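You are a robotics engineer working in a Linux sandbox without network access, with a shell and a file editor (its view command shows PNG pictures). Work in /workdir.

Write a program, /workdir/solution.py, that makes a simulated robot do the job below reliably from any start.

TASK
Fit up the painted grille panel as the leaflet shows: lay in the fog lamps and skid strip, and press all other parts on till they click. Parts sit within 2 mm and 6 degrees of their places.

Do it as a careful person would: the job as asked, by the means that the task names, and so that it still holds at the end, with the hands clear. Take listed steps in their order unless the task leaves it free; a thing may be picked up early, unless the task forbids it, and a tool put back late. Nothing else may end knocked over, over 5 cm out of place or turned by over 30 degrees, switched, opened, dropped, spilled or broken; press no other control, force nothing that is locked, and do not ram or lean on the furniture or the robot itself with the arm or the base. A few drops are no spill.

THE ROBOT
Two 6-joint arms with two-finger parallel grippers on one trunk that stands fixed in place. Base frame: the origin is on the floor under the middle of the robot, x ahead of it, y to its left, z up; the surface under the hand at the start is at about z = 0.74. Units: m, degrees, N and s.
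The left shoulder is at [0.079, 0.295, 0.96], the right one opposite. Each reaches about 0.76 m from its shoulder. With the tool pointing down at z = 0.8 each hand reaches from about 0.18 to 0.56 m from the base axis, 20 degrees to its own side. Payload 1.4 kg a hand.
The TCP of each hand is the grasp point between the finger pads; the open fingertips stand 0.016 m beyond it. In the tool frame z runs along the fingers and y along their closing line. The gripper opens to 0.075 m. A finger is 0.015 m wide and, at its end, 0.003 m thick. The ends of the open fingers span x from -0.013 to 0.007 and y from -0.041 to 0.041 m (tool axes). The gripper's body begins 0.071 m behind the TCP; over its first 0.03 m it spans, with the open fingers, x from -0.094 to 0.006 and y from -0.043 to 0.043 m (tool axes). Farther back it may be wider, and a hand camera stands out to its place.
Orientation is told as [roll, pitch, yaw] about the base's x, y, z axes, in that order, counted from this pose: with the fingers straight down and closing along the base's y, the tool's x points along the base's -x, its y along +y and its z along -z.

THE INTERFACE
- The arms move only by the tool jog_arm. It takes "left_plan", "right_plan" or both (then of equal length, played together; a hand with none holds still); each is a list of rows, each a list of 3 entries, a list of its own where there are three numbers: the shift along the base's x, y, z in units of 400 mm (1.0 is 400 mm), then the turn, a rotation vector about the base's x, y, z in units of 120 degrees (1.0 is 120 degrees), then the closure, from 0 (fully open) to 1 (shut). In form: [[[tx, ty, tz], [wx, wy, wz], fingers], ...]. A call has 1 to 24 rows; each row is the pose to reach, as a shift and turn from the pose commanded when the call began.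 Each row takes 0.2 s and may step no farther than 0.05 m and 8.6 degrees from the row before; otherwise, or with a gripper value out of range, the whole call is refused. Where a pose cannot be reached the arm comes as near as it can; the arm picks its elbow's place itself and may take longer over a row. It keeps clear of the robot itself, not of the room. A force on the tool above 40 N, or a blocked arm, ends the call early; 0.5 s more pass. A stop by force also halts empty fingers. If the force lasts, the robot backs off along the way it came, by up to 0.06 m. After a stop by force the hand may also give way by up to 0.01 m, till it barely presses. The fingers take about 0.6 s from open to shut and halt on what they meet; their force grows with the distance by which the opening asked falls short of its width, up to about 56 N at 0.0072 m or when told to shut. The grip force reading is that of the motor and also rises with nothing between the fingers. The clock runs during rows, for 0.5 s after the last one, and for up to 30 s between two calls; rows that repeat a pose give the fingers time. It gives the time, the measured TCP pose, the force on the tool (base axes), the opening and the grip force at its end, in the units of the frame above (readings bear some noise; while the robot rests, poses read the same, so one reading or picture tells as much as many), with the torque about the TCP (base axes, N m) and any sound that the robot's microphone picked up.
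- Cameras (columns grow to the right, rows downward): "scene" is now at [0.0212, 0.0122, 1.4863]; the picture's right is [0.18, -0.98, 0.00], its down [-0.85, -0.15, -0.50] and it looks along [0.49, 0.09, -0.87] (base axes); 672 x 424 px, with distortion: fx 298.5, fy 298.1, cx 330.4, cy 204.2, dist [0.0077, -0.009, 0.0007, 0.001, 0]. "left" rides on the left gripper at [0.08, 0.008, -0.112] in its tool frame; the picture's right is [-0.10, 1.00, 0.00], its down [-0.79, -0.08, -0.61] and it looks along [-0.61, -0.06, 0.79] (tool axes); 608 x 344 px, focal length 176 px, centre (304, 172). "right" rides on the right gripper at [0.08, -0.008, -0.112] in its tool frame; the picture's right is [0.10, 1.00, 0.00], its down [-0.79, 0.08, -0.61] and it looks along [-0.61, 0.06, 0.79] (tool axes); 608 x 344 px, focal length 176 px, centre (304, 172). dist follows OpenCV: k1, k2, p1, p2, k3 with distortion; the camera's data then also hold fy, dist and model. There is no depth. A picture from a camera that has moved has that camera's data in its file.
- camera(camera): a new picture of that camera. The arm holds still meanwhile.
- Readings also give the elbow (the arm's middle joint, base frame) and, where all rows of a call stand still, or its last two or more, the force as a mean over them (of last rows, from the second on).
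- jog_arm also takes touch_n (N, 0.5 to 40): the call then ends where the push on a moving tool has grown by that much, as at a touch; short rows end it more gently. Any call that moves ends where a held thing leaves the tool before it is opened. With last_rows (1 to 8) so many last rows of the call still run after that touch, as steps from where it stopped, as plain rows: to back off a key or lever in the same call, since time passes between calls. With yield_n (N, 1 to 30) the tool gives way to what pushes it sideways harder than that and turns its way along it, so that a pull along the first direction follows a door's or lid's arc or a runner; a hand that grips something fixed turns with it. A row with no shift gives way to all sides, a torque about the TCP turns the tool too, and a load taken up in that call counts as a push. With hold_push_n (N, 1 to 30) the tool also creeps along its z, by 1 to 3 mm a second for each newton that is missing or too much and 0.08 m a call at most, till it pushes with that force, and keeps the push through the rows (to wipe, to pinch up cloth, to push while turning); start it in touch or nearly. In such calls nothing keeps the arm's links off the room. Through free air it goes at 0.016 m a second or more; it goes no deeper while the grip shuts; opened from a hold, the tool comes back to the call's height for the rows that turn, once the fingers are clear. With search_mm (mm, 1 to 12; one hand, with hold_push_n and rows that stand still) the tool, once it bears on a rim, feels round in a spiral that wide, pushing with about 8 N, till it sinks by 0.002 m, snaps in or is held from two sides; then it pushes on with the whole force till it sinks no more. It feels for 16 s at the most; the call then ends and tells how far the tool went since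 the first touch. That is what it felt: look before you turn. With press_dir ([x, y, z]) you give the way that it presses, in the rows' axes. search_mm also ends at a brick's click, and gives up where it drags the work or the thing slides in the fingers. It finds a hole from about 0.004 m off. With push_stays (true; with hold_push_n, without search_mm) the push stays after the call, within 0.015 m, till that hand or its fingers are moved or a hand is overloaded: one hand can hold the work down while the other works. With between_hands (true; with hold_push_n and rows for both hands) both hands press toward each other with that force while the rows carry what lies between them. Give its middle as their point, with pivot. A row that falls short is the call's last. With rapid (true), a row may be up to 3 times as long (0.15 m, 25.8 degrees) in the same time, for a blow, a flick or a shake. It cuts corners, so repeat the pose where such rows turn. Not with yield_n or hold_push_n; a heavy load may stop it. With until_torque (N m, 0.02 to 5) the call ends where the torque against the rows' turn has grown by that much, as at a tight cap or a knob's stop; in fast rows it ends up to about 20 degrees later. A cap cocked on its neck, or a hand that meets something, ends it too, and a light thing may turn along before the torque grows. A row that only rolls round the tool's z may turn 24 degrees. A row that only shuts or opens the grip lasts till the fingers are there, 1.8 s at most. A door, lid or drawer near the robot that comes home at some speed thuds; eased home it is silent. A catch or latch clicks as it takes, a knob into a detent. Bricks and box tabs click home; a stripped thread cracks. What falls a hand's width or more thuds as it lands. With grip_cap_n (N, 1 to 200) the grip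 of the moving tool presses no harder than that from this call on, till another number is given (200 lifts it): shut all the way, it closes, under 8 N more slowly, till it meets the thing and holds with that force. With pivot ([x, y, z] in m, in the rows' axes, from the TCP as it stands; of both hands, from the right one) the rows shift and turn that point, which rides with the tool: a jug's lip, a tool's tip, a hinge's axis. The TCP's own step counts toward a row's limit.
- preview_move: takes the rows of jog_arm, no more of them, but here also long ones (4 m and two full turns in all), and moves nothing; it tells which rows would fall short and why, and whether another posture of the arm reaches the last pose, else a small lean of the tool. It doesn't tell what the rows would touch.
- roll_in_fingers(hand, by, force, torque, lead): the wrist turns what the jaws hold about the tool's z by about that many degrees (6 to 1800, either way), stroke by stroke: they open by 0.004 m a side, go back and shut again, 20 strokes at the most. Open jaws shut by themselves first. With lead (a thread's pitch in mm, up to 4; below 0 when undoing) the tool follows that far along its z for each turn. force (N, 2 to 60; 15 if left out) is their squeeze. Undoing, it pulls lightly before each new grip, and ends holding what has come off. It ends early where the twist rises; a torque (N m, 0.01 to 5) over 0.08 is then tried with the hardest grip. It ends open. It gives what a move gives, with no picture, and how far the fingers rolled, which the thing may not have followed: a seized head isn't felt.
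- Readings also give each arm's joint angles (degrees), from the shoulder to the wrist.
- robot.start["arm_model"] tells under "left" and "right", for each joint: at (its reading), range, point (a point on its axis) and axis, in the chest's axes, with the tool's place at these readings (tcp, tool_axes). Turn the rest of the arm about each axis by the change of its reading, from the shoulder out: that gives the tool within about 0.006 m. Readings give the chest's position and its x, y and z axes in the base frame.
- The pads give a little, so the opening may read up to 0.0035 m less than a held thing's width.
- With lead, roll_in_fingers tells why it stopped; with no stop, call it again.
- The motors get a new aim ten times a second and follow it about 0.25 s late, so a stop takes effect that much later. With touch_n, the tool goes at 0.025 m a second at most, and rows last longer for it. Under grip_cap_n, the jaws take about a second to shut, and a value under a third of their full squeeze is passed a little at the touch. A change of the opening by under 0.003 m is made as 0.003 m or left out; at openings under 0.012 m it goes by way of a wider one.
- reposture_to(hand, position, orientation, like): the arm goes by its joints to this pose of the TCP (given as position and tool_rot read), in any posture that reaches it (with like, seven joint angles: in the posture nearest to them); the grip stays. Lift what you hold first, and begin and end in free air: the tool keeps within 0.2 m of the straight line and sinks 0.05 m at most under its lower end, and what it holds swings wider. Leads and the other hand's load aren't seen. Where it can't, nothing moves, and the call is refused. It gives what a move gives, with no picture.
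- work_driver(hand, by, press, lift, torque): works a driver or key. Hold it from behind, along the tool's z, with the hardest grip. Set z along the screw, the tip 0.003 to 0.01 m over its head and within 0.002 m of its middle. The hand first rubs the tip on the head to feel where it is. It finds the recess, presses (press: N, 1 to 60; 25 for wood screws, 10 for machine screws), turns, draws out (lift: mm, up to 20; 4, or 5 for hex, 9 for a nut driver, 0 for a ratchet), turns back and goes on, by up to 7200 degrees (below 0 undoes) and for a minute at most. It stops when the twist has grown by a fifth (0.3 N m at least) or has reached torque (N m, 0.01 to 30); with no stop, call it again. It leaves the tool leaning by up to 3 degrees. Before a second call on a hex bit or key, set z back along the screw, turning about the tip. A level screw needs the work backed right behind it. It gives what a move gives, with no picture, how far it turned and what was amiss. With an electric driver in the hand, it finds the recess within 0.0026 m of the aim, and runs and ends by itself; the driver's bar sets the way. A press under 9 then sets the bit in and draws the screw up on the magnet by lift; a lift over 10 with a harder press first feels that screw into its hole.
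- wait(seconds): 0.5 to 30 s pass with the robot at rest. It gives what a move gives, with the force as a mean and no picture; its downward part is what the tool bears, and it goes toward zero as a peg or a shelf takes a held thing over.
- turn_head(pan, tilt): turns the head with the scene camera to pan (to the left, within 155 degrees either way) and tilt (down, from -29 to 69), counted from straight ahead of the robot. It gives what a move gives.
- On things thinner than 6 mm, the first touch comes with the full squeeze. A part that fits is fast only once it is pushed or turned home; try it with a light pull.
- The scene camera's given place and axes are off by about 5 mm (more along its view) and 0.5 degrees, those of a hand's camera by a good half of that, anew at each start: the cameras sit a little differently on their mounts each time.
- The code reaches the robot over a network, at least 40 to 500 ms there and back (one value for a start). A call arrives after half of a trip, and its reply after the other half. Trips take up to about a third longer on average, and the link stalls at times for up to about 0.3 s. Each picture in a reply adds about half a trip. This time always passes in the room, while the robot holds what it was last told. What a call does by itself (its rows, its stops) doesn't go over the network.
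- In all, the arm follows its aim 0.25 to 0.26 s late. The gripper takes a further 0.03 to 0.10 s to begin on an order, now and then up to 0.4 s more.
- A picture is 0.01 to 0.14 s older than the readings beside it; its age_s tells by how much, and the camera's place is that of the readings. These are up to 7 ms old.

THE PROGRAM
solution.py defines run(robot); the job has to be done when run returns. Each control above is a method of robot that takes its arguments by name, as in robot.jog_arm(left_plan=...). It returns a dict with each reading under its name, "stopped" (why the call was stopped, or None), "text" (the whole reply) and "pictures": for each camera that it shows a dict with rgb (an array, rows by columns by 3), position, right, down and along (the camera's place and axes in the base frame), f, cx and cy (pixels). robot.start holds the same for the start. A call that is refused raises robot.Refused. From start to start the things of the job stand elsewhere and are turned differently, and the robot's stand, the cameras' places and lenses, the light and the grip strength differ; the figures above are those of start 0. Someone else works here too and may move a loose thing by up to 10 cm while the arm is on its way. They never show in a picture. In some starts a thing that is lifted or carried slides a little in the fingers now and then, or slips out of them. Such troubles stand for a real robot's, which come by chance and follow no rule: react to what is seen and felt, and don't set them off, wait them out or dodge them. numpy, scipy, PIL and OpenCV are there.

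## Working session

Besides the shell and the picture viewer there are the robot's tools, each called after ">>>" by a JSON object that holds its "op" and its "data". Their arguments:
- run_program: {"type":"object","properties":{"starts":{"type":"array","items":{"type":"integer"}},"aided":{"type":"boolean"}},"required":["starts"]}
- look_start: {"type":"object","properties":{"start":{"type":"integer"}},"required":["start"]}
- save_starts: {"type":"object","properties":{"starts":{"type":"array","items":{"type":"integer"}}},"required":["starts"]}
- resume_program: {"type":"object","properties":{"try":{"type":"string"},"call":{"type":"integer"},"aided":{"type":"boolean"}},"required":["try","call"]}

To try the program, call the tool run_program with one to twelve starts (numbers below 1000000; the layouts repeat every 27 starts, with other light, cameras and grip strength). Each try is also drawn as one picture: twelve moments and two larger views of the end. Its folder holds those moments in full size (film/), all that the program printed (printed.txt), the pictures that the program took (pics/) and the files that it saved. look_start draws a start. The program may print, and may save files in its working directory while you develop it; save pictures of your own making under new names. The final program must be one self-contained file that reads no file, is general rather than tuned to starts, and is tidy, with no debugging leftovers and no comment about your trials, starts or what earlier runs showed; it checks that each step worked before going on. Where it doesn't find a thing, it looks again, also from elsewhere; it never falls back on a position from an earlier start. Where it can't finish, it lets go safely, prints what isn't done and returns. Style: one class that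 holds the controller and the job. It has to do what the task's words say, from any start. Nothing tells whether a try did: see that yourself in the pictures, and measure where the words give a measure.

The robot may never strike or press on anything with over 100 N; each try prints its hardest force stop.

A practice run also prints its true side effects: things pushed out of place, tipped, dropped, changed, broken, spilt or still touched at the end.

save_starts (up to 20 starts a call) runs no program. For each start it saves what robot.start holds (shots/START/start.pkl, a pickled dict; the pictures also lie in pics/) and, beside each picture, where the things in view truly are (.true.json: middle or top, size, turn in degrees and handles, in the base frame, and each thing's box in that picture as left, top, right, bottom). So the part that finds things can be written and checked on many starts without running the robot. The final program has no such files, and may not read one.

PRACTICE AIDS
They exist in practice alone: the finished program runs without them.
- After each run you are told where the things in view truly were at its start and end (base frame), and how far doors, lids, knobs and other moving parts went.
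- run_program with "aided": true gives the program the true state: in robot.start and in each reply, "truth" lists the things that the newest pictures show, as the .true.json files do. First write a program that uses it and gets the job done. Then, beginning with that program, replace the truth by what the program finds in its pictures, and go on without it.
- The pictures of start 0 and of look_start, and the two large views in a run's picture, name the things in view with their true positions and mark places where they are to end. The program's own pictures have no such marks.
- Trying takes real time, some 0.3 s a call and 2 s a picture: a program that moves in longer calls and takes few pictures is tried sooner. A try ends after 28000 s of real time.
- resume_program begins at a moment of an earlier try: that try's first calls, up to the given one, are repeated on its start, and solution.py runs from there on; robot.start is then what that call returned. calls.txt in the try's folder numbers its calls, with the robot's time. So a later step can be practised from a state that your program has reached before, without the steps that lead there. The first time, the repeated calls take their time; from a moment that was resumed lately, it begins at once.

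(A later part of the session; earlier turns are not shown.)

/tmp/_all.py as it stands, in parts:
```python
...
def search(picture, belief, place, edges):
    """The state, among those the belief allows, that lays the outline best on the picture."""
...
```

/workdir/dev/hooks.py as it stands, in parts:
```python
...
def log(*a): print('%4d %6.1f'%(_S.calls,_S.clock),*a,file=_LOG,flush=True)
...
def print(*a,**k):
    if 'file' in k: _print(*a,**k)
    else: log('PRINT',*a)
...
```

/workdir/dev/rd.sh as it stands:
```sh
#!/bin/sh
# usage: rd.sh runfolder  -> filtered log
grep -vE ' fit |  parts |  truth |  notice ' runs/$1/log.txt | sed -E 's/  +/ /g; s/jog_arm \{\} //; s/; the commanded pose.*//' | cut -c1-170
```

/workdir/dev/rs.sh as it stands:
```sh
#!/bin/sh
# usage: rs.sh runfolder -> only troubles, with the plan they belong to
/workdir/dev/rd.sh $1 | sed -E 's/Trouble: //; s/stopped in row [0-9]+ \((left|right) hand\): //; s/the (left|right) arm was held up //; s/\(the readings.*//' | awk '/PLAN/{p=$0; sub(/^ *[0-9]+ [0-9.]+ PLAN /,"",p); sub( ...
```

>>> {"op": "run_program", "data": {"starts": [4,8,11,14,15,17,19,20,21,23,24,25], "aided": true}}

```text
start 4: the program ran to its end; ended at 938 s after 471 calls; force stops 0; side effects: none; picture: runs/017_start4/film.png
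truly, at the start (base frame, m): fog lamp middle [0.375, 0.346, 0.758], turned 104.0 degrees; fog lamp middle [0.434, 0.473, 0.758], turned 109.0 degrees; skid strip middle [0.43, -0.492, 0.746], turned -102.0 degrees; longest chrome slat middle [0.282, 0.115, 0.747], turned 85.0 degrees; long chrome slat middle [0.292, -0.155, 0.747], turned -97.0 degrees; short chrome slat middle [0.34, -0.094, 0.747], turned 90.0 degrees; shortest chrome slat middle [0.361, 0.267, 0.747], turned -3.0 degrees; lamp ring middle [0.511, 0.297, 0.749], turned -24.0 degrees; lamp ring middle [0.693, 0.375, 0.749], turned -39.0 degrees; running lamp middle [0.659, 0.238, 0.749], turned -63.0 degrees; running lamp middle [0.336, 0.458, 0.749], turned -136.0 degrees; parking sensor middle [0.611, -0.261, 0.75], turned 107.0 degrees; parking sensor middle [0.555, -0.467, 0.75], turned 83.0 degrees; radar cover middle [0.459, -0.295, 0.748], turned 48.0 degrees; front camera middle [0.596, -0.146, 0.751], turned -178.0 degrees; towing eye cover middle [0.575, -0.31, 0.748], turned -157.0 degrees
truly, at the end (base frame, m): fog lamp middle [0.508, 0.177, 0.776], turned 89.0 degrees; fog lamp middle [0.473, -0.194, 0.776], turned 9.0 degrees; skid strip middle [0.43, -0.492, 0.746], turned -102.0 degrees; longest chrome slat middle [0.562, -0.016, 0.779], turned 85.0 degrees; long chrome slat middle [0.534, -0.013, 0.779], turned -95.0 degrees; short chrome slat middle [0.507, -0.01, 0.779], turned 85.0 degrees; shortest chrome slat middle [0.479, -0.008, 0.779], turned -95.0 degrees; lamp ring middle [0.508, 0.176, 0.783], turned 164.0 degrees; lamp ring middle [0.473, -0.194, 0.783], turned -99.0 degrees; running lamp middle [0.574, 0.172, 0.776], turned -95.0 degrees; running lamp middle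 [0.539, -0.202, 0.776], turned 85.0 degrees; parking sensor middle [0.466, 0.118, 0.772], turned 166.0 degrees; parking sensor middle [0.443, -0.129, 0.772], turned 50.0 degrees; radar cover middle [0.459, -0.295, 0.748], turned 48.0 degrees; front camera middle [0.596, -0.146, 0.751], turned -178.0 degrees; towing eye cover middle [0.435, -0.064, 0.775], turned 6.0 degrees

start 8: the program ran to its end; ended at 2012 s after 952 calls; force stops 0; side effects: none; picture: runs/017_start8/film.png
truly, at the start (base frame, m): fog lamp middle [0.621, 0.369, 0.758], turned -78.0 degrees; fog lamp middle [0.254, 0.357, 0.758], turned -122.0 degrees; skid strip middle [0.456, -0.488, 0.746], turned 7.0 degrees; longest chrome slat middle [0.229, 0.141, 0.747], turned -91.0 degrees; long chrome slat middle [0.332, -0.073, 0.747], turned 95.0 degrees; short chrome slat middle [0.23, -0.089, 0.747], turned -89.0 degrees; shortest chrome slat middle [0.42, 0.351, 0.747], turned 32.0 degrees; lamp ring middle [0.542, 0.554, 0.749], turned 129.0 degrees; lamp ring middle [0.432, 0.492, 0.749], turned -26.0 degrees; running lamp middle [0.548, 0.348, 0.749], turned 85.0 degrees; running lamp middle [0.327, 0.14, 0.749], turned -67.0 degrees; parking sensor middle [0.592, -0.201, 0.75], turned 95.0 degrees; parking sensor middle [0.675, -0.314, 0.75], turned -44.0 degrees; radar cover middle [0.448, -0.41, 0.748], turned -106.0 degrees; front camera middle [0.274, -0.101, 0.751], turned 131.0 degrees; towing eye cover middle [0.249, -0.38, 0.748], turned -111.0 degrees
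truly, at the end (base frame, m): fog lamp middle [0.475, -0.135, 0.776], turned -91.0 degrees; fog lamp middle [0.462, 0.236, 0.776], turned 180.0 degrees; skid strip middle [0.38, 0.048, 0.777], turned 92.0 degrees; longest chrome slat middle [0.54, 0.053, 0.779], turned -88.0 degrees; long chrome slat middle [0.512, 0.052, 0.779], turned 92.0 degrees; short chrome slat middle [0.484, 0.051, 0.779], turned -88.0 degrees; shortest chrome slat middle [0.456, 0.05, 0.779], turned -88.0 degrees; lamp ring middle [0.475, -0.135, 0.783], turned 109.0 degrees; lamp ring middle [0.462, 0.236, 0.783], turned -73.0 degrees; running lamp middle [0.528, 0.241, 0.776], turned 92.0 degrees; running lamp middle [0.541, -0.135, 0.776], turned -88.0 degrees; parking sensor middle [0.437, -0.075, 0.772], turned 176.0 degrees; parking sensor middle [0.428, 0.173, 0.772], turned 5.0 degrees; radar cover middle [0.416, 0.109, 0.775], turned -88.0 degrees; front camera middle [0.418, 0.049, 0.775], turned 92.0 degrees; towing eye cover middle [0.421, -0.011, 0.775], turned -33.0 degrees

start 11: the program ran to its end; ended at 1611 s after 865 calls; force stops 0; side effects: none; picture: runs/017_start11/film.png
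truly, at the start (base frame, m): fog lamp middle [0.676, 0.255, 0.758], turned -93.0 degrees; fog lamp middle [0.596, 0.466, 0.758], turned -154.0 degrees; skid strip middle [0.53, -0.316, 0.746], turned 2.0 degrees; longest chrome slat middle [0.37, 0.332, 0.747], turned -93.0 degrees; long chrome slat middle [0.353, 0.079, 0.747], turned -87.0 degrees; short chrome slat middle [0.297, 0.039, 0.747], turned -95.0 degrees; shortest chrome slat middle [0.306, 0.3, 0.747], turned -112.0 degrees; lamp ring middle [0.571, 0.599, 0.749], turned 104.0 degrees; lamp ring middle [0.359, 0.639, 0.749], turned -117.0 degrees; running lamp middle [0.474, 0.593, 0.749], turned -19.0 degrees; running lamp middle [0.525, 0.488, 0.749], turned -70.0 degrees; parking sensor middle [0.656, 0.13, 0.75], turned -70.0 degrees; parking sensor middle [0.545, -0.07, 0.75], turned -49.0 degrees; radar cover middle [0.276, -0.278, 0.748], turned -170.0 degrees; front camera middle [0.695, 0.001, 0.751], turned 133.0 degrees; towing eye cover middle [0.439, -0.094, 0.748], turned -144.0 degrees
truly, at the end (base frame, m): fog lamp middle [0.52, -0.005, 0.776], turned -136.0 degrees; fog lamp middle [0.525, 0.367, 0.776], turned 150.0 degrees; skid strip middle [0.434, 0.183, 0.777], turned 89.0 degrees; longest chrome slat middle [0.594, 0.18, 0.779], turned -91.0 degrees; long chrome slat middle [0.566, 0.181, 0.779], turned 89.0 degrees; short chrome slat middle [0.538, 0.181, 0.779], turned 89.0 degrees; shortest chrome slat middle [0.51, 0.182, 0.779], turned 89.0 degrees; lamp ring middle [0.52, -0.005, 0.783], turned 25.0 degrees; lamp ring middle [0.525, 0.367, 0.783], turned -92.0 degrees; running lamp middle [0.586, -0.008, 0.776], turned -91.0 degrees; running lamp middle [0.591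, 0.368, 0.776], turned -91.0 degrees; parking sensor middle [0.488, 0.306, 0.772], turned -92.0 degrees; parking sensor middle [0.484, 0.058, 0.772], turned -36.0 degrees; radar cover middle [0.473, 0.242, 0.775], turned -91.0 degrees; front camera middle [0.472, 0.182, 0.775], turned 89.0 degrees; towing eye cover middle [0.471, 0.122, 0.775], turned -147.0 degrees

start 14: the program ran to its end; ended at 1960 s after 972 calls; force stops 0; side effects: none; picture: runs/017_start14/film.png
truly, at the start (base frame, m): fog lamp middle [0.443, 0.326, 0.758], turned 138.0 degrees; fog lamp middle [0.551, 0.454, 0.758], turned -140.0 degrees; skid strip middle [0.631, -0.465, 0.746], turned 161.0 degrees; longest chrome slat middle [0.295, 0.138, 0.747], turned -79.0 degrees; long chrome slat middle [0.25, 0.101, 0.747], turned -84.0 degrees; short chrome slat middle [0.332, -0.158, 0.747], turned -102.0 degrees; shortest chrome slat middle [0.343, 0.225, 0.747], turned 84.0 degrees; lamp ring middle [0.434, 0.489, 0.749], turned -122.0 degrees; lamp ring middle [0.342, 0.401, 0.749], turned -131.0 degrees; running lamp middle [0.595, 0.352, 0.749], turned 0.0 degrees; running lamp middle [0.237, 0.371, 0.749], turned -98.0 degrees; parking sensor middle [0.622, -0.302, 0.75], turned 60.0 degrees; parking sensor middle [0.378, -0.478, 0.75], turned -41.0 degrees; radar cover middle [0.47, -0.288, 0.748], turned 145.0 degrees; front camera middle [0.704, -0.202, 0.751], turned -66.0 degrees; towing eye cover middle [0.656, -0.102, 0.748], turned 175.0 degrees
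truly, at the end (base frame, m): fog lamp middle [0.478, 0.194, 0.776], turned -110.0 degrees; fog lamp middle [0.514, -0.176, 0.776], turned -140.0 degrees; skid strip middle [0.409, 0.001, 0.777], turned -84.0 degrees; longest chrome slat middle [0.568, 0.016, 0.779], turned -85.0 degrees; long chrome slat middle [0.54, 0.014, 0.779], turned -85.0 degrees; short chrome slat middle [0.512, 0.011, 0.779], turned -84.0 degrees; shortest chrome slat middle [0.484, 0.008, 0.779], turned -84.0 degrees; lamp ring middle [0.514, -0.176, 0.783], turned 134.0 degrees; lamp ring middle [0.479, 0.194, 0.783], turned -25.0 degrees; running lamp middle [0.58, -0.171, 0.776], turned 95.0 degrees; running lamp middle [0.544, 0.203, 0.776], turned -85.0 degrees; parking sensor middle [0.449, 0.129, 0.772], turned 150.0 degrees; parking sensor middle [0.472, -0.118, 0.772], turned 115.0 degrees; radar cover middle [0.441, 0.064, 0.775], turned 95.0 degrees; front camera middle [0.447, 0.005, 0.775], turned 95.0 degrees; towing eye cover middle [0.452, -0.055, 0.775], turned -169.0 degrees

start 15: the program ran to its end; ended at 1668 s after 777 calls; force stops 0; side effects: none; picture: runs/017_start15/film.png
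truly, at the start (base frame, m): fog lamp middle [0.48, 0.266, 0.758], turned 5.0 degrees; fog lamp middle [0.558, 0.471, 0.758], turned 21.0 degrees; skid strip middle [0.421, -0.467, 0.746], turned 3.0 degrees; longest chrome slat middle [0.216, 0.063, 0.747], turned 103.0 degrees; long chrome slat middle [0.331, -0.133, 0.747], turned -94.0 degrees; short chrome slat middle [0.276, -0.211, 0.747], turned 101.0 degrees; shortest chrome slat middle [0.291, 0.147, 0.747], turned -73.0 degrees; lamp ring middle [0.561, 0.365, 0.749], turned -132.0 degrees; lamp ring middle [0.599, 0.147, 0.749], turned -143.0 degrees; running lamp middle [0.327, 0.289, 0.749], turned -39.0 degrees; running lamp middle [0.233, 0.314, 0.749], turned 43.0 degrees; parking sensor middle [0.642, -0.077, 0.75], turned -99.0 degrees; parking sensor middle [0.517, -0.527, 0.75], turned -59.0 degrees; radar cover middle [0.452, -0.32, 0.748], turned -34.0 degrees; front camera middle [0.381, -0.28, 0.751], turned -117.0 degrees; towing eye cover middle [0.68, -0.329, 0.748], turned 170.0 degrees
truly, at the end (base frame, m): fog lamp middle [0.444, 0.157, 0.776], turned -31.0 degrees; fog lamp middle [0.466, -0.215, 0.776], turned -75.0 degrees; skid strip middle [0.367, -0.034, 0.777], turned 93.0 degrees; longest chrome slat middle [0.527, -0.025, 0.779], turned 93.0 degrees; long chrome slat middle [0.499, -0.027, 0.779], turned -87.0 degrees; short chrome slat middle [0.471, -0.028, 0.779], turned 93.0 degrees; shortest chrome slat middle [0.443, -0.03, 0.779], turned -87.0 degrees; lamp ring middle [0.445, 0.157, 0.783], turned -25.0 degrees; lamp ring middle [0.466, -0.215, 0.783], turned -157.0 degrees; running lamp middle [0.51, 0.162, 0.776], turned -87.0 degrees; running lamp middle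 [0.532, -0.213, 0.776], turned 93.0 degrees; parking sensor middle [0.412, 0.093, 0.772], turned -110.0 degrees; parking sensor middle [0.426, -0.155, 0.772], turned 77.0 degrees; radar cover middle [0.402, 0.028, 0.775], turned 94.0 degrees; front camera middle [0.405, -0.032, 0.775], turned 93.0 degrees; towing eye cover middle [0.409, -0.092, 0.775], turned -164.0 degrees

start 17: the program ran to its end; ended at 1544 s after 790 calls; force stops 0; side effects: none; picture: runs/017_start17/film.png
truly, at the start (base frame, m): fog lamp middle [0.327, 0.555, 0.758], turned 84.0 degrees; fog lamp middle [0.593, 0.334, 0.758], turned -137.0 degrees; skid strip middle [0.49, -0.37, 0.746], turned -174.0 degrees; longest chrome slat middle [0.298, 0.151, 0.747], turned -89.0 degrees; long chrome slat middle [0.34, 0.021, 0.747], turned -85.0 degrees; short chrome slat middle [0.262, -0.117, 0.747], turned -92.0 degrees; shortest chrome slat middle [0.357, 0.306, 0.747], turned -93.0 degrees; lamp ring middle [0.426, 0.369, 0.749], turned -143.0 degrees; lamp ring middle [0.54, 0.534, 0.749], turned 60.0 degrees; running lamp middle [0.364, 0.459, 0.749], turned -139.0 degrees; running lamp middle [0.429, 0.522, 0.749], turned -98.0 degrees; parking sensor middle [0.357, -0.182, 0.75], turned 148.0 degrees; parking sensor middle [0.444, -0.45, 0.75], turned 34.0 degrees; radar cover middle [0.45, -0.291, 0.748], turned 23.0 degrees; front camera middle [0.652, -0.159, 0.751], turned -12.0 degrees; towing eye cover middle [0.604, -0.253, 0.748], turned -176.0 degrees
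truly, at the end (base frame, m): fog lamp middle [0.499, 0.253, 0.776], turned 75.0 degrees; fog lamp middle [0.501, -0.12, 0.776], turned -133.0 degrees; skid strip middle [0.412, 0.066, 0.777], turned -90.0 degrees; longest chrome slat middle [0.572, 0.067, 0.779], turned 90.0 degrees; long chrome slat middle [0.544, 0.067, 0.779], turned 90.0 degrees; short chrome slat middle [0.516, 0.067, 0.779], turned -90.0 degrees; shortest chrome slat middle [0.488, 0.066, 0.779], turned 90.0 degrees; lamp ring middle [0.499, 0.252, 0.783], turned 137.0 degrees; lamp ring middle [0.501, -0.12, 0.783], turned 51.0 degrees; running lamp middle [0.565, 0.255, 0.776], turned -90.0 degrees; running lamp middle [0.567, -0.121, 0.776], turned -90.0 degrees; parking sensor middle [0.465, -0.058, 0.772], turned 72.0 degrees; parking sensor middle [0.464, 0.19, 0.772], turned 21.0 degrees; radar cover middle [0.45, 0.126, 0.775], turned 90.0 degrees; front camera middle [0.45, 0.066, 0.775], turned 90.0 degrees; towing eye cover middle [0.451, 0.006, 0.775], turned 86.0 degrees

start 19: the program ran to its end; ended at 267 s after 134 calls; force stops 0; side effects: none; picture: runs/017_start19/film.png
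truly, at the start (base frame, m): fog lamp middle [0.29, 0.223, 0.758], turned -10.0 degrees; fog lamp middle [0.31, 0.313, 0.758], turned 0.0 degrees; skid strip middle [0.407, -0.52, 0.746], turned 1.0 degrees; longest chrome slat middle [0.242, 0.027, 0.747], turned -94.0 degrees; long chrome slat middle [0.295, -0.239, 0.747], turned -87.0 degrees; short chrome slat middle [0.234, -0.229, 0.747], turned -92.0 degrees; shortest chrome slat middle [0.315, 0.079, 0.747], turned 103.0 degrees; lamp ring middle [0.449, 0.263, 0.749], turned -108.0 degrees; lamp ring middle [0.558, 0.237, 0.749], turned -163.0 degrees; running lamp middle [0.38, 0.367, 0.749], turned 106.0 degrees; running lamp middle [0.476, 0.392, 0.749], turned -1.0 degrees; parking sensor middle [0.68, -0.429, 0.75], turned -116.0 degrees; radar cover middle [0.455, -0.403, 0.748], turned 104.0 degrees; front camera middle [0.427, -0.584, 0.751], turned 94.0 degrees; towing eye cover middle [0.297, -0.045, 0.748], turned -49.0 degrees; push rivet middle [0.353, -0.339, 0.746], turned -34.0 degrees
truly, at the end (base frame, m): fog lamp middle [0.29, 0.223, 0.758], turned -10.0 degrees; fog lamp middle [0.31, 0.313, 0.758], turned 0.0 degrees; skid strip middle [0.407, -0.52, 0.746], turned 1.0 degrees; longest chrome slat middle [0.532, -0.083, 0.779], turned 91.0 degrees; long chrome slat middle [0.504, -0.083, 0.779], turned -89.0 degrees; short chrome slat middle [0.476, -0.084, 0.779], turned -89.0 degrees; shortest chrome slat middle [0.315, 0.079, 0.747], turned 103.0 degrees; lamp ring middle [0.449, 0.263, 0.749], turned -108.0 degrees; lamp ring middle [0.558, 0.237, 0.749], turned -163.0 degrees; running lamp middle [0.38, 0.367, 0.749], turned 106.0 degrees; running lamp middle [0.476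, 0.392, 0.749], turned -1.0 degrees; parking sensor middle [0.68, -0.429, 0.75], turned -116.0 degrees; parking sensor middle [0.571, -0.321, 0.75], turned -38.0 degrees; radar cover middle [0.455, -0.403, 0.748], turned 104.0 degrees; front camera middle [0.427, -0.584, 0.751], turned 94.0 degrees; towing eye cover middle [0.297, -0.045, 0.748], turned -49.0 degrees

start 20: the program ran to its end; ended at 1596 s after 787 calls; force stops 0; side effects: none; picture: runs/017_start20/film.png
truly, at the start (base frame, m): fog lamp middle [0.577, 0.399, 0.758], turned 17.0 degrees; fog lamp middle [0.697, 0.29, 0.758], turned 136.0 degrees; skid strip middle [0.623, -0.194, 0.746], turned -104.0 degrees; longest chrome slat middle [0.312, 0.16, 0.747], turned -92.0 degrees; long chrome slat middle [0.332, -0.12, 0.747], turned -93.0 degrees; short chrome slat middle [0.291, -0.119, 0.747], turned -97.0 degrees; shortest chrome slat middle [0.384, 0.216, 0.747], turned -80.0 degrees; lamp ring middle [0.386, 0.482, 0.749], turned -65.0 degrees; lamp ring middle [0.581, 0.266, 0.749], turned -108.0 degrees; running lamp middle [0.379, 0.084, 0.749], turned -175.0 degrees; running lamp middle [0.423, 0.365, 0.749], turned 108.0 degrees; parking sensor middle [0.422, -0.275, 0.75], turned 23.0 degrees; parking sensor middle [0.505, -0.299, 0.75], turned 152.0 degrees; radar cover middle [0.49, -0.402, 0.748], turned 69.0 degrees; front camera middle [0.327, -0.434, 0.751], turned 79.0 degrees; towing eye cover middle [0.58, -0.405, 0.748], turned 61.0 degrees
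truly, at the end (base frame, m): fog lamp middle [0.536, 0.181, 0.776], turned -163.0 degrees; fog lamp middle [0.493, -0.188, 0.776], turned 83.0 degrees; skid strip middle [0.625, -0.186, 0.746], turned -104.0 degrees; longest chrome slat middle [0.586, -0.012, 0.779], turned -96.0 degrees; long chrome slat middle [0.558, -0.009, 0.779], turned -96.0 degrees; short chrome slat middle [0.53, -0.005, 0.779], turned -96.0 degrees; shortest chrome slat middle [0.503, -0.002, 0.779], turned -97.0 degrees; lamp ring middle [0.536, 0.181, 0.783], turned -110.0 degrees; lamp ring middle [0.493, -0.188, 0.783], turned -88.0 degrees; running lamp middle [0.559, -0.198, 0.776], turned -97.0 degrees; running lamp middle [0.602, 0.176, 0.776], turned 83.0 degrees; parking sensor middle [0.465, -0.123, 0.772], turned 45.0 degrees; parking sensor middle [0.493, 0.124, 0.772], turned -107.0 degrees; radar cover middle [0.472, 0.062, 0.775], turned 84.0 degrees; front camera middle [0.465, 0.002, 0.775], turned 83.0 degrees; towing eye cover middle [0.458, -0.057, 0.775], turned 109.0 degrees

start 21: the program ran to its end; ended at 1657 s after 871 calls; force stops 0; side effects: none; picture: runs/017_start21/film.png
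truly, at the start (base frame, m): fog lamp middle [0.523, 0.491, 0.758], turned -163.0 degrees; fog lamp middle [0.586, 0.306, 0.758], turned 121.0 degrees; skid strip middle [0.503, -0.423, 0.746], turned -170.0 degrees; longest chrome slat middle [0.265, 0.175, 0.747], turned -82.0 degrees; long chrome slat middle [0.36, -0.095, 0.747], turned -90.0 degrees; short chrome slat middle [0.231, 0.102, 0.747], turned -88.0 degrees; shortest chrome slat middle [0.326, 0.114, 0.747], turned -84.0 degrees; lamp ring middle [0.607, 0.404, 0.749], turned -91.0 degrees; lamp ring middle [0.364, 0.496, 0.749], turned 35.0 degrees; running lamp middle [0.264, 0.343, 0.749], turned -143.0 degrees; running lamp middle [0.423, 0.397, 0.749], turned -95.0 degrees; parking sensor middle [0.596, 0.145, 0.75], turned 77.0 degrees; parking sensor middle [0.689, -0.169, 0.75], turned 36.0 degrees; radar cover middle [0.311, -0.207, 0.748], turned 77.0 degrees; front camera middle [0.633, -0.008, 0.751], turned -158.0 degrees; towing eye cover middle [0.612, -0.065, 0.748], turned 42.0 degrees
truly, at the end (base frame, m): fog lamp middle [0.448, 0.245, 0.776], turned 81.0 degrees; fog lamp middle [0.49, -0.125, 0.776], turned 41.0 degrees; skid strip middle [0.382, 0.05, 0.777], turned -84.0 degrees; longest chrome slat middle [0.54, 0.068, 0.779], turned -84.0 degrees; long chrome slat middle [0.513, 0.065, 0.779], turned -84.0 degrees; short chrome slat middle [0.485, 0.062, 0.779], turned -84.0 degrees; shortest chrome slat middle [0.457, 0.058, 0.779], turned -84.0 degrees; lamp ring middle [0.49, -0.125, 0.783], turned -95.0 degrees; lamp ring middle [0.448, 0.245, 0.783], turned -100.0 degrees; running lamp middle [0.556, -0.12, 0.776], turned 96.0 degrees; running lamp middle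 [0.513, 0.254, 0.776], turned 96.0 degrees; parking sensor middle [0.419, 0.179, 0.772], turned 98.0 degrees; parking sensor middle [0.447, -0.067, 0.772], turned 25.0 degrees; radar cover middle [0.413, 0.114, 0.775], turned 96.0 degrees; front camera middle [0.419, 0.054, 0.775], turned 96.0 degrees; towing eye cover middle [0.426, -0.005, 0.775], turned 27.0 degrees

start 23: the program ran to its end; ended at 453 s after 231 calls; force stops 0; side effects: none; picture: runs/017_start23/film.png
truly, at the start (base frame, m): fog lamp middle [0.662, 0.241, 0.758], turned 6.0 degrees; fog lamp middle [0.649, 0.079, 0.758], turned -46.0 degrees; skid strip middle [0.546, -0.439, 0.746], turned 0.0 degrees; longest chrome slat middle [0.271, 0.142, 0.747], turned -95.0 degrees; long chrome slat middle [0.506, -0.222, 0.747], turned 176.0 degrees; short chrome slat middle [0.284, -0.102, 0.747], turned -93.0 degrees; shortest chrome slat middle [0.336, 0.182, 0.747], turned 65.0 degrees; lamp ring middle [0.548, 0.33, 0.749], turned -98.0 degrees; lamp ring middle [0.531, 0.479, 0.749], turned 153.0 degrees; running lamp middle [0.607, 0.419, 0.749], turned 101.0 degrees; running lamp middle [0.359, 0.362, 0.749], turned -48.0 degrees; parking sensor middle [0.367, -0.108, 0.75], turned -148.0 degrees; parking sensor middle [0.647, -0.168, 0.75], turned 12.0 degrees; radar cover middle [0.592, -0.289, 0.748], turned 37.0 degrees; front camera middle [0.712, -0.169, 0.751], turned 67.0 degrees; towing eye cover middle [0.347, -0.171, 0.748], turned 36.0 degrees
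truly, at the end (base frame, m): fog lamp middle [0.662, 0.241, 0.758], turned 6.0 degrees; fog lamp middle [0.649, 0.079, 0.758], turned -46.0 degrees; skid strip middle [0.546, -0.439, 0.746], turned 0.0 degrees; longest chrome slat middle [0.572, 0.022, 0.779], turned -93.0 degrees; long chrome slat middle [0.544, 0.024, 0.779], turned -93.0 degrees; short chrome slat middle [0.522, 0.025, 0.776], turned -98.0 degrees; shortest chrome slat middle [0.336, 0.182, 0.747], turned 65.0 degrees; lamp ring middle [0.548, 0.33, 0.749], turned -98.0 degrees; lamp ring middle [0.531, 0.479, 0.749], turned 153.0 degrees; running lamp middle [0.607, 0.419, 0.749], turned 101.0 degrees; running lamp middle [0.359, 0.362, 0.749], turned -48.0 degrees; parking sensor middle [0.367, -0.108, 0.75], turned -148.0 degrees; parking sensor middle [0.647, -0.168, 0.75], turned 12.0 degrees; radar cover middle [0.592, -0.289, 0.748], turned 37.0 degrees; front camera middle [0.712, -0.169, 0.751], turned 67.0 degrees; towing eye cover middle [0.347, -0.171, 0.748], turned 36.0 degrees

start 24: the program ran to its end; ended at 1776 s after 951 calls; force stops 0; side effects: none; picture: runs/017_start24/film.png
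truly, at the start (base frame, m): fog lamp middle [0.454, 0.4, 0.758], turned 30.0 degrees; fog lamp middle [0.335, 0.614, 0.758], turned -147.0 degrees; skid strip middle [0.486, -0.322, 0.746], turned -86.0 degrees; longest chrome slat middle [0.263, 0.254, 0.747], turned -91.0 degrees; long chrome slat middle [0.384, 0.057, 0.747], turned -92.0 degrees; short chrome slat middle [0.324, 0.001, 0.747], turned -90.0 degrees; shortest chrome slat middle [0.363, 0.262, 0.747], turned -74.0 degrees; lamp ring middle [0.305, 0.52, 0.749], turned -142.0 degrees; lamp ring middle [0.689, 0.35, 0.749], turned 8.0 degrees; running lamp middle [0.311, 0.427, 0.749], turned -51.0 degrees; running lamp middle [0.62, 0.539, 0.749], turned -123.0 degrees; parking sensor middle [0.633, 0.049, 0.75], turned -141.0 degrees; parking sensor middle [0.744, -0.225, 0.75], turned -9.0 degrees; radar cover middle [0.283, -0.09, 0.748], turned 79.0 degrees; front camera middle [0.535, -0.204, 0.751], turned -46.0 degrees; towing eye cover middle [0.654, -0.154, 0.748], turned -86.0 degrees
truly, at the end (base frame, m): fog lamp middle [0.483, 0.323, 0.776], turned -125.0 degrees; fog lamp middle [0.527, -0.047, 0.776], turned 128.0 degrees; skid strip middle [0.418, 0.127, 0.777], turned 97.0 degrees; longest chrome slat middle [0.577, 0.146, 0.779], turned -83.0 degrees; long chrome slat middle [0.549, 0.143, 0.779], turned 97.0 degrees; short chrome slat middle [0.521, 0.14, 0.779], turned -83.0 degrees; shortest chrome slat middle [0.493, 0.136, 0.779], turned -83.0 degrees; lamp ring middle [0.483, 0.323, 0.783], turned -20.0 degrees; lamp ring middle [0.527, -0.047, 0.783], turned -74.0 degrees; running lamp middle [0.549, 0.332, 0.776], turned -83.0 degrees; running lamp middle [0.593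, -0.041, 0.776], turned 97.0 degrees; parking sensor middle [0.455, 0.257, 0.772], turned 115.0 degrees; parking sensor middle [0.484, 0.01, 0.772], turned -139.0 degrees; radar cover middle [0.448, 0.192, 0.775], turned -83.0 degrees; front camera middle [0.455, 0.132, 0.775], turned 97.0 degrees; towing eye cover middle [0.462, 0.072, 0.775], turned -108.0 degrees

start 25: the program ran to its end; ended at 1692 s after 954 calls; force stops 1, the hardest at 40 N; side effects: none; picture: runs/017_start25/film.png
truly, at the start (base frame, m): fog lamp middle [0.32, 0.249, 0.758], turned -104.0 degrees; fog lamp middle [0.64, 0.049, 0.758], turned 2.0 degrees; skid strip middle [0.407, -0.623, 0.746], turned 156.0 degrees; longest chrome slat middle [0.262, -0.012, 0.747], turned -92.0 degrees; long chrome slat middle [0.304, -0.274, 0.747], turned 90.0 degrees; short chrome slat middle [0.266, -0.262, 0.747], turned -89.0 degrees; shortest chrome slat middle [0.349, -0.007, 0.747], turned -89.0 degrees; lamp ring middle [0.425, 0.166, 0.749], turned 22.0 degrees; lamp ring middle [0.285, 0.163, 0.749], turned 124.0 degrees; running lamp middle [0.451, 0.241, 0.749], turned -174.0 degrees; running lamp middle [0.358, 0.33, 0.749], turned -154.0 degrees; parking sensor middle [0.21, -0.352, 0.75], turned 68.0 degrees; parking sensor middle [0.644, -0.299, 0.75], turned 166.0 degrees; radar cover middle [0.65, -0.118, 0.748], turned 140.0 degrees; front camera middle [0.595, -0.459, 0.751], turned -15.0 degrees; towing eye cover middle [0.642, -0.411, 0.748], turned -93.0 degrees
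truly, at the end (base frame, m): fog lamp middle [0.483, 0.038, 0.776], turned -71.0 degrees; fog lamp middle [0.465, -0.334, 0.776], turned 48.0 degrees; skid strip middle [0.387, -0.134, 0.779], turned 87.0 degrees; longest chrome slat middle [0.546, -0.151, 0.779], turned 87.0 degrees; long chrome slat middle [0.518, -0.15, 0.779], turned -93.0 degrees; short chrome slat middle [0.49, -0.149, 0.779], turned -93.0 degrees; shortest chrome slat middle [0.462, -0.147, 0.779], turned -93.0 degrees; lamp ring middle [0.483, 0.038, 0.783], turned -141.0 degrees; lamp ring middle [0.465, -0.334, 0.783], turned -91.0 degrees; running lamp middle [0.531, -0.339, 0.776], turned -93.0 degrees; running lamp middle [0.549, 0.037, 0.776], turned -93.0 degrees; parking sensor middle [0.432, -0.27, 0.772], turned -176.0 degrees; parking sensor middle [0.444, -0.022, 0.772], turned 108.0 degrees; radar cover middle [0.427, -0.086, 0.775], turned 87.0 degrees; front camera middle [0.424, -0.145, 0.775], turned 87.0 degrees; towing eye cover middle [0.421, -0.205, 0.775], turned -167.0 degrees
```

```bash
cd /workdir && for s in 4 8 11 14 15 17 19 20 21 23 24 25; do echo "== $s"; dev/rs.sh 017_start$s; done
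```

```text
== 4
 456 899.9 neither hand can get there. <inserted tow> tow right cost 1 at [ 574.5 -318. ] [ 0 8 116] -> [ 0 8 -80] w31 seat #114
 458 905.2 neither hand can get there. <inserted tow> 
 460 910.2 neither hand can get there. <inserted tow> 
 462 915.0 neither hand can get there. <inserted tow> 
 464 920.1 neither hand can get there. <inserted tow> 
 466 924.9 neither hand can get there. <inserted tow> 
 468 929.9 Not done: front camera, radar cover, skid strip, push rivet, push rivet, push rivet, push rivet <inserted tow> 
 471 937.5 END fitted 13 clicks 11 fails 6 real 694 cpu 56
== 8
 40 117.7 (out of reach). <plan> s4 left cost 27 at [228. 135.] [ 0 -24 -91] -> [ 0 -24 -88] w12 seat #14
 45 135.9 (out of reach). <plan> s4 left cost 25 at [228. 133.5] [ 0 -16 -91] -> [ 0 -16 -88] w12 seat #15
 51 154.7 (out of reach). <plan> s4 left cost 29 at [228. 135.] [ 0 20 -91] -> [ 0 20 92] w12 seat #16
 57 175.2 (out of reach). <plan> s4 left cost 31 at [228. 135.] [ 0 -12 -91] -> [ 0 -12 -88] w12 seat #17
 390 861.7 the running lamp doesn't go in. <at #109> run right cost 2 at [325.5 135. ] [ 0 -12 111] -> [ 0 -12 92] w16 seat #88
 454 979.2 the running lamp doesn't go in. <at #132> run right cost 2 at [327. 135.] [ 0 -12 112] -> [ 0 -12 -88] w16 seat #111
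 717 1517.7 the radar cover doesn't go in. <at #201> radar right cost 4 at [ 445.5 -417. ] [ 0 -20 74] -> [ 0 -20 92] w24 seat #180
 952 2011.6 END fitted 20 clicks 17 fails 7 real 1450 cpu 105
== 11
 419 767.0 the fingers don't get round the towing eye cover. <sight #115> tow left cost 3 at [442.5 -96. ] [ 0 16 72] -> [ 0 16 89] w31 seat #111
 561 1036.0 (the held thing left the tool <picked #148> strip right cost 20 at [ 538.5 -321. ] [ 0 -36 2] -> [ 0 -36 89] w24 seat #145
 781 1426.4 the push rivet doesn't go in. <at #214> rivet right cost 22 at [329.5 -60.7] [ 0 31 -23] -> [ 0 -44 89] w16 seat #190 
 842 1549.6 the fingers missed the push rivet. <sight #226> rivet right cost 478 at [685.9 -42.6] [ 32 11 -86] -> [ 2 -40 39] w26 STOP [394.2 -3.1] #224 
 852 1579.7 neither hand can get there. <sight #226> 
 854 1584.7 neither hand can get there. <sight #226> 
 856 1589.3 neither hand can get there. <sight #226> 
 858 1594.2 neither hand can get there. <sight #226> 
 860 1599.1 neither hand can get there. <sight #226> 
 862 1604.0 Not done: push rivet <sight #226> 
 865 1610.4 END fitted 19 clicks 16 fails 9 real 1225 cpu 99
== 14
 73 168.6 the longest chrome slat didn't click. <press s4> s4 left cost 14 at [297. 138.] [ 0 -36 -79] -> [ 0 -36 -84] w12 seat #14
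 88 197.6 the longest chrome slat didn't click. <press s4> 
 102 222.6 the longest chrome slat didn't click. <press s4> 
 117 251.2 the longest chrome slat didn't click. <press s4> 
 786 1564.6 the fingers don't get round the push rivet. <sight #185> rivet left cost 87 at [367.1 -16.4] [ 0 17 -118] -> [ 0 17 -46] w16 STOP [332. 21.1] #181 
 827 1650.7 the fingers don't get round the push rivet. <sight #190> rivet right cost 117 at [366.7 -16.2] [ 0 12 163] -> [ 0 12 32] w26 STOP [311. -25.1] #186 
 868 1738.2 the fingers don't get round the push rivet. <sight #195> rivet left cost 122 at [365.5 -15.4] [ 0 -31 -126] -> [ 0 44 -159] w16 seat #191 
 972 1959.9 END fitted 20 clicks 17 fails 7 real 1333 cpu 115
== 15
 446 979.0 the fingers missed the towing eye cover. <sight #114> tow right cost 14 at [ 681. -334.5] [ 0 -36 0] -> [ 0 -36 3] w31 seat #112
 722 1551.9 the fingers don't get round the push rivet. <sight #180> rivet right cost 91 at [ 368.1 -418. ] [ 0 0 -75] -> [ 0 0 -41] w31 STOP [ 389.3 -349.2] #176 
 777 1666.7 END fitted 20 clicks 17 fails 2 real 1190 cpu 96
== 17
 790 1544.0 END fitted 20 clicks 17 fails 0 real 1109 cpu 88
== 19
 120 235.2 neither hand can get there. <press s2> s2 right cost 5 at [ 237. -232.5] [ 0 0 88] -> [ 0 0 91] w12 seat #29
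 122 240.5 neither hand can get there. <press s2> 
 124 244.9 neither hand can get there. <press s2> 
 126 249.4 neither hand can get there. <press s2> 
 128 253.9 neither hand can get there. <press s2> 
 130 258.3 neither hand can get there. <press s2> 
 132 263.0 Not done: shortest chrome slat, fog lamp, fog lamp, lamp ring, lamp ring, running lamp, running lamp, parking sensor, parking sensor, towing eye cover, f <press s2> 
 134 266.9 END fitted 3 clicks 3 fails 6 real 209 cpu 29
== 20
 566 1110.2 the radar cover doesn't go in. <at #154> radar right cost 7 at [ 489. -397.5] [ 0 -24 70] -> [ 0 -24 83] w24 seat #133
 654 1295.9 the fingers don't get round the skid strip. <sight #171> strip right cost 143 at [ 621. -192.] [ 0 -44 76] -> [ 0 -44 83] w24 seat #167
 693 1367.7 the fingers don't get round the skid strip. <sight #176> strip right cost 162 at [ 621. -192.] [ 0 32 -104] -> [ 0 32 -125] w24 STOP [ 501.4 -464.7] #172
 731 1458.7 the fingers don't get round the skid strip. <sight #181> strip right cost 175 at [ 624. -181.5] [ 0 -44 76] -> [ 0 -44 83] w24 seat #177
 738 1480.9 (out of reach). <plan> strip right cost 195 at [ 624. -183.] [ 0 36 -104] -> [ 0 36 -140] w24 STOP [ 452.8 -490. ] #182
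 776 1571.7 the fingers don't get round the skid strip. <sight #187> strip right cost 202 at [ 622.5 -184.5] [ 0 -44 76] -> [ 0 -44 83] w24 seat #183
 782 1585.6 (out of reach). <plan> strip right cost 225 at [ 622.5 -183. ] [ 0 36 -103] -> [ 0 36 -108] w24 STOP [ 459.9 -453. ] #188
 784 1589.5 Not done: skid strip, push rivet, push rivet, push rivet, push rivet <plan> 
 787 1596.0 END fitted 15 clicks 13 fails 7 real 1109 cpu 88
== 21
 564 1088.5 the radar cover doesn't go in. <at #153> radar left cost 7 at [ 312. -205.5] [ 0 -28 -103] -> [ 0 -28 -84] w24 seat #132
 744 1422.9 the fingers don't get round the push rivet. <sight #195> rivet right cost 51 at [ 556.9 -203.4] [ 0 9 -108] -> [ 0 9 97] w16 STOP [280. -62.7] #191 
 871 1656.2 END fitted 20 clicks 17 fails 2 real 1186 cpu 93
== 23
 150 293.9 the short chrome slat didn't click. <press s2> s2 right cost 7 at [276. -99.] [ 0 -24 87] -> [ 0 -24 87] w12 seat #30
 164 320.2 the short chrome slat didn't click. <press s2> 
 180 349.5 the short chrome slat didn't click. <press s2> 
 194 375.3 the short chrome slat didn't click. <press s2> 
 211 412.2 the short chrome slat didn't click. <press s2> 
 226 440.6 the short chrome slat didn't click. <press s2> 
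 228 444.2 Not done: short chrome slat, shortest chrome slat, fog lamp, fog lamp, lamp ring, lamp ring, running lamp, running lamp, parking sensor, parking sensor,  <press s2> 
 231 452.2 END fitted 3 clicks 2 fails 6 real 315 cpu 21
== 24
 49 116.3 (the held thing left the tool <picked #17> s4 left cost 7 at [264. 252.] [ 0 20 88] -> [ 0 20 96] w12 seat #14
 390 739.0 the running lamp didn't click. <press run> run left cost 59 at [622.5 537. ] [ 0 -44 56] -> [ 11 -43 -91] w16 seat #89
 403 761.4 the running lamp didn't click. <press run> 
 415 783.8 the running lamp didn't click. <press run> 
 571 1063.2 the towing eye cover doesn't go in. <at #153> tow right cost 12 at [ 648. -154.5] [ 0 -36 10] -> [ 0 -36 81] w31 seat #132
 874 1635.1 the fingers don't get round the push rivet. <sight #226> rivet right cost 99 at [ 563.5 -132.4] [ 0 11 -104] -> [ 0 11 -88] w23 STOP [ 367.1 -124.4] #222 
 951 1775.8 END fitted 20 clicks 17 fails 6 real 1278 cpu 108
== 25
 78 158.2 (the held thing left the tool <picked #25> s3 right cost 1 at [ 310.5 -264. ] [ 0 0 90] -> [ 0 0 87] w12 seat #22
 84 170.1 LOOKROUND long chrome slat
 624 1163.2 (the held thing left the tool <picked #168> strip right cost 3 at [ 412.5 -612. ] [ 0 -4 -24] -> [ 0 -4 87] w24 seat #165
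 686 1263.8 (the force on the tool passed its limit at 40 N  <sight #192> rivet right cost 14 at [ 406.2 -412.3] [ 0 -39 -12] -> [ 0 36 102] w16 seat #191 
 737 1342.0 the push rivet doesn't go in. <at #214> rivet right cost 14 at [ 566.2 -488.9] [ 0 -39 20] -> [ 0 36 102] w16 seat #193 
 794 1432.5 the push rivet doesn't go in. <at #237> rivet right cost 14 at [ 571.7 -493.7] [ 0 -39 26] -> [ 0 36 102] w16 seat #216 
 867 1552.2 the push rivet didn't click. <press rivet> rivet right cost 14 at [ 565.1 -508.2] [ 0 -39 14] -> [ 0 36 102] w16 seat #239 
 884 1580.6 the push rivet didn't click. <press rivet> 
 900 1605.2 the push rivet didn't click. <press rivet> 
 916 1628.4 the push rivet didn't click. <press rivet> 
 933 1654.0 the push rivet didn't click. <press rivet> 
 950 1682.8 the push rivet didn't click. <press rivet> 
 952 1686.5 Not done: push rivet, push rivet, push rivet, push rivet <press rivet> 
 954 1691.9 END fitted 17 clicks 13 fails 11 real 1303 cpu 116
```

```bash
cd /workdir; for s in 4 19 11; do grep -E "SURVEY|  parts" runs/017_start$s/log.txt | tail -2 | cut -c1-500; grep notice runs/017_start$s/log.txt | tail -3 | cut -c1-250; done; grep -E "out of reach" runs/017_start{8,20}/log.txt | grep jog | cut -c1-400 | head -8
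```

```text
   5   13.5 SURVEY #1 {} extra 0 block 1
   5   13.5   parts ring(0.69,0.36)w1.3 run(0.66,0.23)w1.1 sens(0.61,-0.27)w1.0 cam(0.60,-0.15)p0.7 tow(0.57,-0.32)w0.9 sens(0.56,-0.48)w1.2 ring(0.51,0.29)w1.3 radar(0.46,-0.30)w1.1 fog(0.44,0.47)w1.2 rivet(0.40,-0.29)w0.9 strip(0.43,-0.50)w1.2 fog(0.38,0.34)w1.2 s2(0.34,-0.10)w0.8 rivet(0.35,0.02)w1.1 run(0.34,0.45)w1.2 s1(0.36,0.26)w1.1 rivet(0.30,-0.47)w1.2 s3(0.29,-0.16)w1.0 s4(0.28,0.11)w0.9 rivet(0.25,-0.45)w1.0
 362  724.1   notice #98 sens(0.56,-0.48)w1.4 cam(0.46,-0.37)p0.8 rivet(0.30,-0.48)w1.3 | extra rivet(0.73,-0.43)p-0.3 strip(0.67,-0.28)p0.1 cam(0.82,-0.35)p0.4 cam(0.67,-0.33)w-0.1 cam(0.70,-0.34)w-0.3
 396  781.7   notice #106 sens(0.61,-0.27)w1.3 tow(0.58,-0.32)w1.3 radar(0.46,-0.30)w1.1 rivet(0.41,-0.28)w1.1 | extra cam(0.46,-0.37)w0.4
 434  861.0   notice #114 tow(0.57,-0.32)w1.3 radar(0.46,-0.30)w1.0 rivet(0.41,-0.28)w1.0 | extra radar(0.58,-0.17)p0.4
   6   16.9 SURVEY #1 {'rivet': -1} extra 2 block 1
   6   16.9   parts sens(0.68,-0.43)w1.2 sens(0.58,-0.33)p0.6 ring(0.56,0.23)w1.3 run(0.48,0.39)w1.1 radar(0.46,-0.41)w1.1 ring(0.45,0.26)w1.3 cam(0.43,-0.59)w1.1 rivet(0.39,-0.46)w1.1 run(0.38,0.36)w1.1 rivet(0.35,-0.34)w1.2 rivet(0.34,-0.22)p0.6 s1(0.32,0.07)w0.9 fog(0.31,0.31)w1.2 tow(0.30,-0.05)w1.0 s3(0.30,-0.24)w1.1 fog(0.29,0.22)w1.1 strip(0.41,-0.53)w1.2 s4(0.24,0.02)w0.9 s2(0.24,-0.23)w0.9
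  59  128.6   notice #21 rivet(0.48,-0.46)p0.9 rivet(0.39,-0.46)w1.4 rivet(0.36,-0.34)w1.4 s3(0.30,-0.24)w1.2 tow(0.30,-0.05)w1.4 | extra 
  89  178.2   notice #29 rivet(0.39,-0.45)w1.3 tow(0.30,-0.05)w1.0 s1(0.34,-0.50)p0.9 s2(0.24,-0.23)w0.9 | extra 
 120  235.2   notice #37 rivet(0.48,-0.47)w1.5 cam(0.43,-0.59)w1.2 strip(0.41,-0.52)w1.3 | extra 
 574 1067.4 SURVEY #151 {'rivet': -1} extra 4 block 1
 574 1067.4   parts strip(0.57,-0.20)w1.1 rivet(0.27,0.84)p0.7 rivet(0.26,-0.15)w1.0 rivet(0.86,0.70)p0.0
 827 1521.0   notice #224 rivet(0.70,-0.05)w1.3 | extra 
 847 1564.2   notice #227  | extra 
 852 1579.7   notice #228  | extra 
runs/017_start8/log.txt:  40  117.7     jog_arm {} F [0.5, -0.4, 1.9] w 0.0279  left hand out of reach, approached as far as the arm can: row 21 (row 21: the arm would meet the robot's body; short by 0.009 m and 0.0 degrees)
runs/017_start8/log.txt:  45  135.9     jog_arm {} F [0.6, 0.3, 0.5] w 0.0282  left hand out of reach, approached as far as the arm can: row 22 (row 22: the arm would meet the robot's body; short by 0.007 m and 0.0 degrees)
runs/017_start8/log.txt:  51  154.7     jog_arm {} F [1.3, 0.9, 0.8] w 0.0282  left hand out of reach, approached as far as the arm can: row 20 (row 20: the arm would meet the robot's body; short by 0.004 m and 0.0 degrees)
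runs/017_start8/log.txt:  57  175.2     jog_arm {} F [0.1, -0.6, 1.2] w 0.0285  left hand out of reach, approached as far as the arm can: row 22 (row 22: the arm would meet the robot's body; short by 0.016 m and 0.0 degrees)
runs/017_start20/log.txt: 738 1480.9     jog_arm {} F [-1.5, -0.4, 0.8] w 0.0302  right hand out of reach, approached as far as the arm can: row 14 (row 14: the arm can't take that pose from this posture; short by 0.006 m and 1.0 degrees)
runs/017_start20/log.txt: 782 1585.6     jog_arm {} F [-1.4, -0.6, 1.0] w 0.0295  right hand out of reach, approached as far as the arm can: row 1 (row 1: the arm can't take that pose from this posture; short by 0.003 m and 1.0 degrees)
```

```bash
cd /workdir && grep -h " press " runs/017_start*/log.txt | grep NOCL | cut -c1-100; python3 - <<'E'
import glob,re,collections
for f in sorted(glob.glob('/workdir/runs/017_*/log.txt')):
    print(f[18:-8],' '.join('%s:%s'%(m[1],m[2].split(', ')[-2]) for l in open(f) for m in [re.search(r' press (\w+) .*\[(.*)\] ok',l)] if m))
E
```

```text
  72  167.0   press s4 left L12/-0 [11, 18, 24, 27, 29, 32, 5] NOCLICK
  87  195.8   press s4 left L20/0 [11, 17, 22, 26, 29, 34, 6] NOCLICK
 101  221.1   press s4 left L24/-0 [11, 19, 22, 27, 31, 5] NOCLICK
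 116  249.7   press s4 left L24/-0 [11, 18, 23, 26, 29, 32, 5] NOCLICK
 149  292.3   press s2 right L20/0 [12, 19, 23, 26, 30, 34, 5] NOCLICK
 163  318.6   press s2 right L12/-0 [11, 19, 23, 26, 30, 32, 6] NOCLICK
 179  348.0   press s2 right L20/1 [9, 18, 22, 25, 29, 31, 5] NOCLICK
 193  373.6   press s2 right L8/0 [11, 18, 22, 27, 28, 32, 3] NOCLICK
 210  410.5   press s2 left L12/-1 [12, 19, 23, 28, 30, 34, 7] NOCLICK
 225  439.1   press s2 left L24/-0 [12, 19, 24, 26, 29, 34, 4] NOCLICK
 389  737.3   press run right L34/1 [12, 20, 24, 25, 8] NOCLICK
 402  759.9   press run right L37/-1 [12, 20, 24, 25, 1] NOCLICK
 414  782.2   press run right L37/0 [12, 19, 24, 27, 7] NOCLICK
 866 1550.8   press rivet right L1/-0 [11, 18, 23, 26, 27, 33, 3] NOCLICK
 883 1579.2   press rivet right L1/-1 [11, 17, 22, 26, 27, 30, 4] NOCLICK
 899 1603.6   press rivet right L1/-0 [11, 18, 23, 26, 29, 31, 1] NOCLICK
 915 1627.0   press rivet right L1/-1 [10, 16, 23, 27, 29, 32, 1] NOCLICK
 932 1652.4   press rivet right L0/0 [10, 17, 23, 27, 28, 32, 2] NOCLICK
 949 1681.2   press rivet right L12/-0 [9, 18, 22, 24, 28, 34, 1] NOCLICK
start11 s4:18 s2:17 ring:16 ring:19 run:17 run:18 sens:19 sens:18 tow:17 cam:17 radar:16 rivet:17 rivet:18 rivet:18
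start14 s4:19 s3:17 s2:18 s1:17 ring:16 ring:14 run:19 run:17 sens:16 sens:18 tow:17 cam:16 radar:17 rivet:18 rivet:17 rivet:11 rivet:16
start15 s4:18 s3:18 s2:17 s1:17 ring:18 ring:18 run:17 run:18 sens:19 sens:17 tow:19 cam:18 radar:17 rivet:19 rivet:19 rivet:17 rivet:17
start17 s4:18 s3:17 s1:19 ring:17 ring:18 run:17 run:12 sens:18 sens:18 tow:19 cam:17 radar:11 rivet:17 rivet:17 rivet:17 rivet:17
start19 s3:17 s2:16
start20 s4:23 s3:33 s2:17 s1:18 ring:20 ring:18 run:18 run:19 sens:17 sens:19 tow:18 cam:18 radar:10
start21 s4:18 s3:17 s2:19 s1:17 ring:17 ring:17 run:17 run:19 sens:17 sens:20 cam:18 radar:19 rivet:11 rivet:19 rivet:19 rivet:17
start23 s4:26 s3:33
start24 s4:18 s3:19 s1:17 ring:18 ring:20 run:18 run:19 sens:18 sens:19 tow:19 cam:17 radar:18 rivet:18 rivet:18 rivet:17 rivet:17
start25 s4:17 s3:17 s2:17 ring:16 ring:18 run:17 run:17 sens:17 sens:18 tow:17 cam:16 radar:19
start4 s4:31 s3:14 s2:11 s1:11 ring:18 ring:14 run:18 run:19 sens:19 sens:13
start8 s4:19 s3:18 s2:18 s1:18 ring:16 ring:18 run:18 run:19 sens:17 sens:16 tow:16 cam:17 radar:19 rivet:16 rivet:19 rivet:16 rivet:19
```

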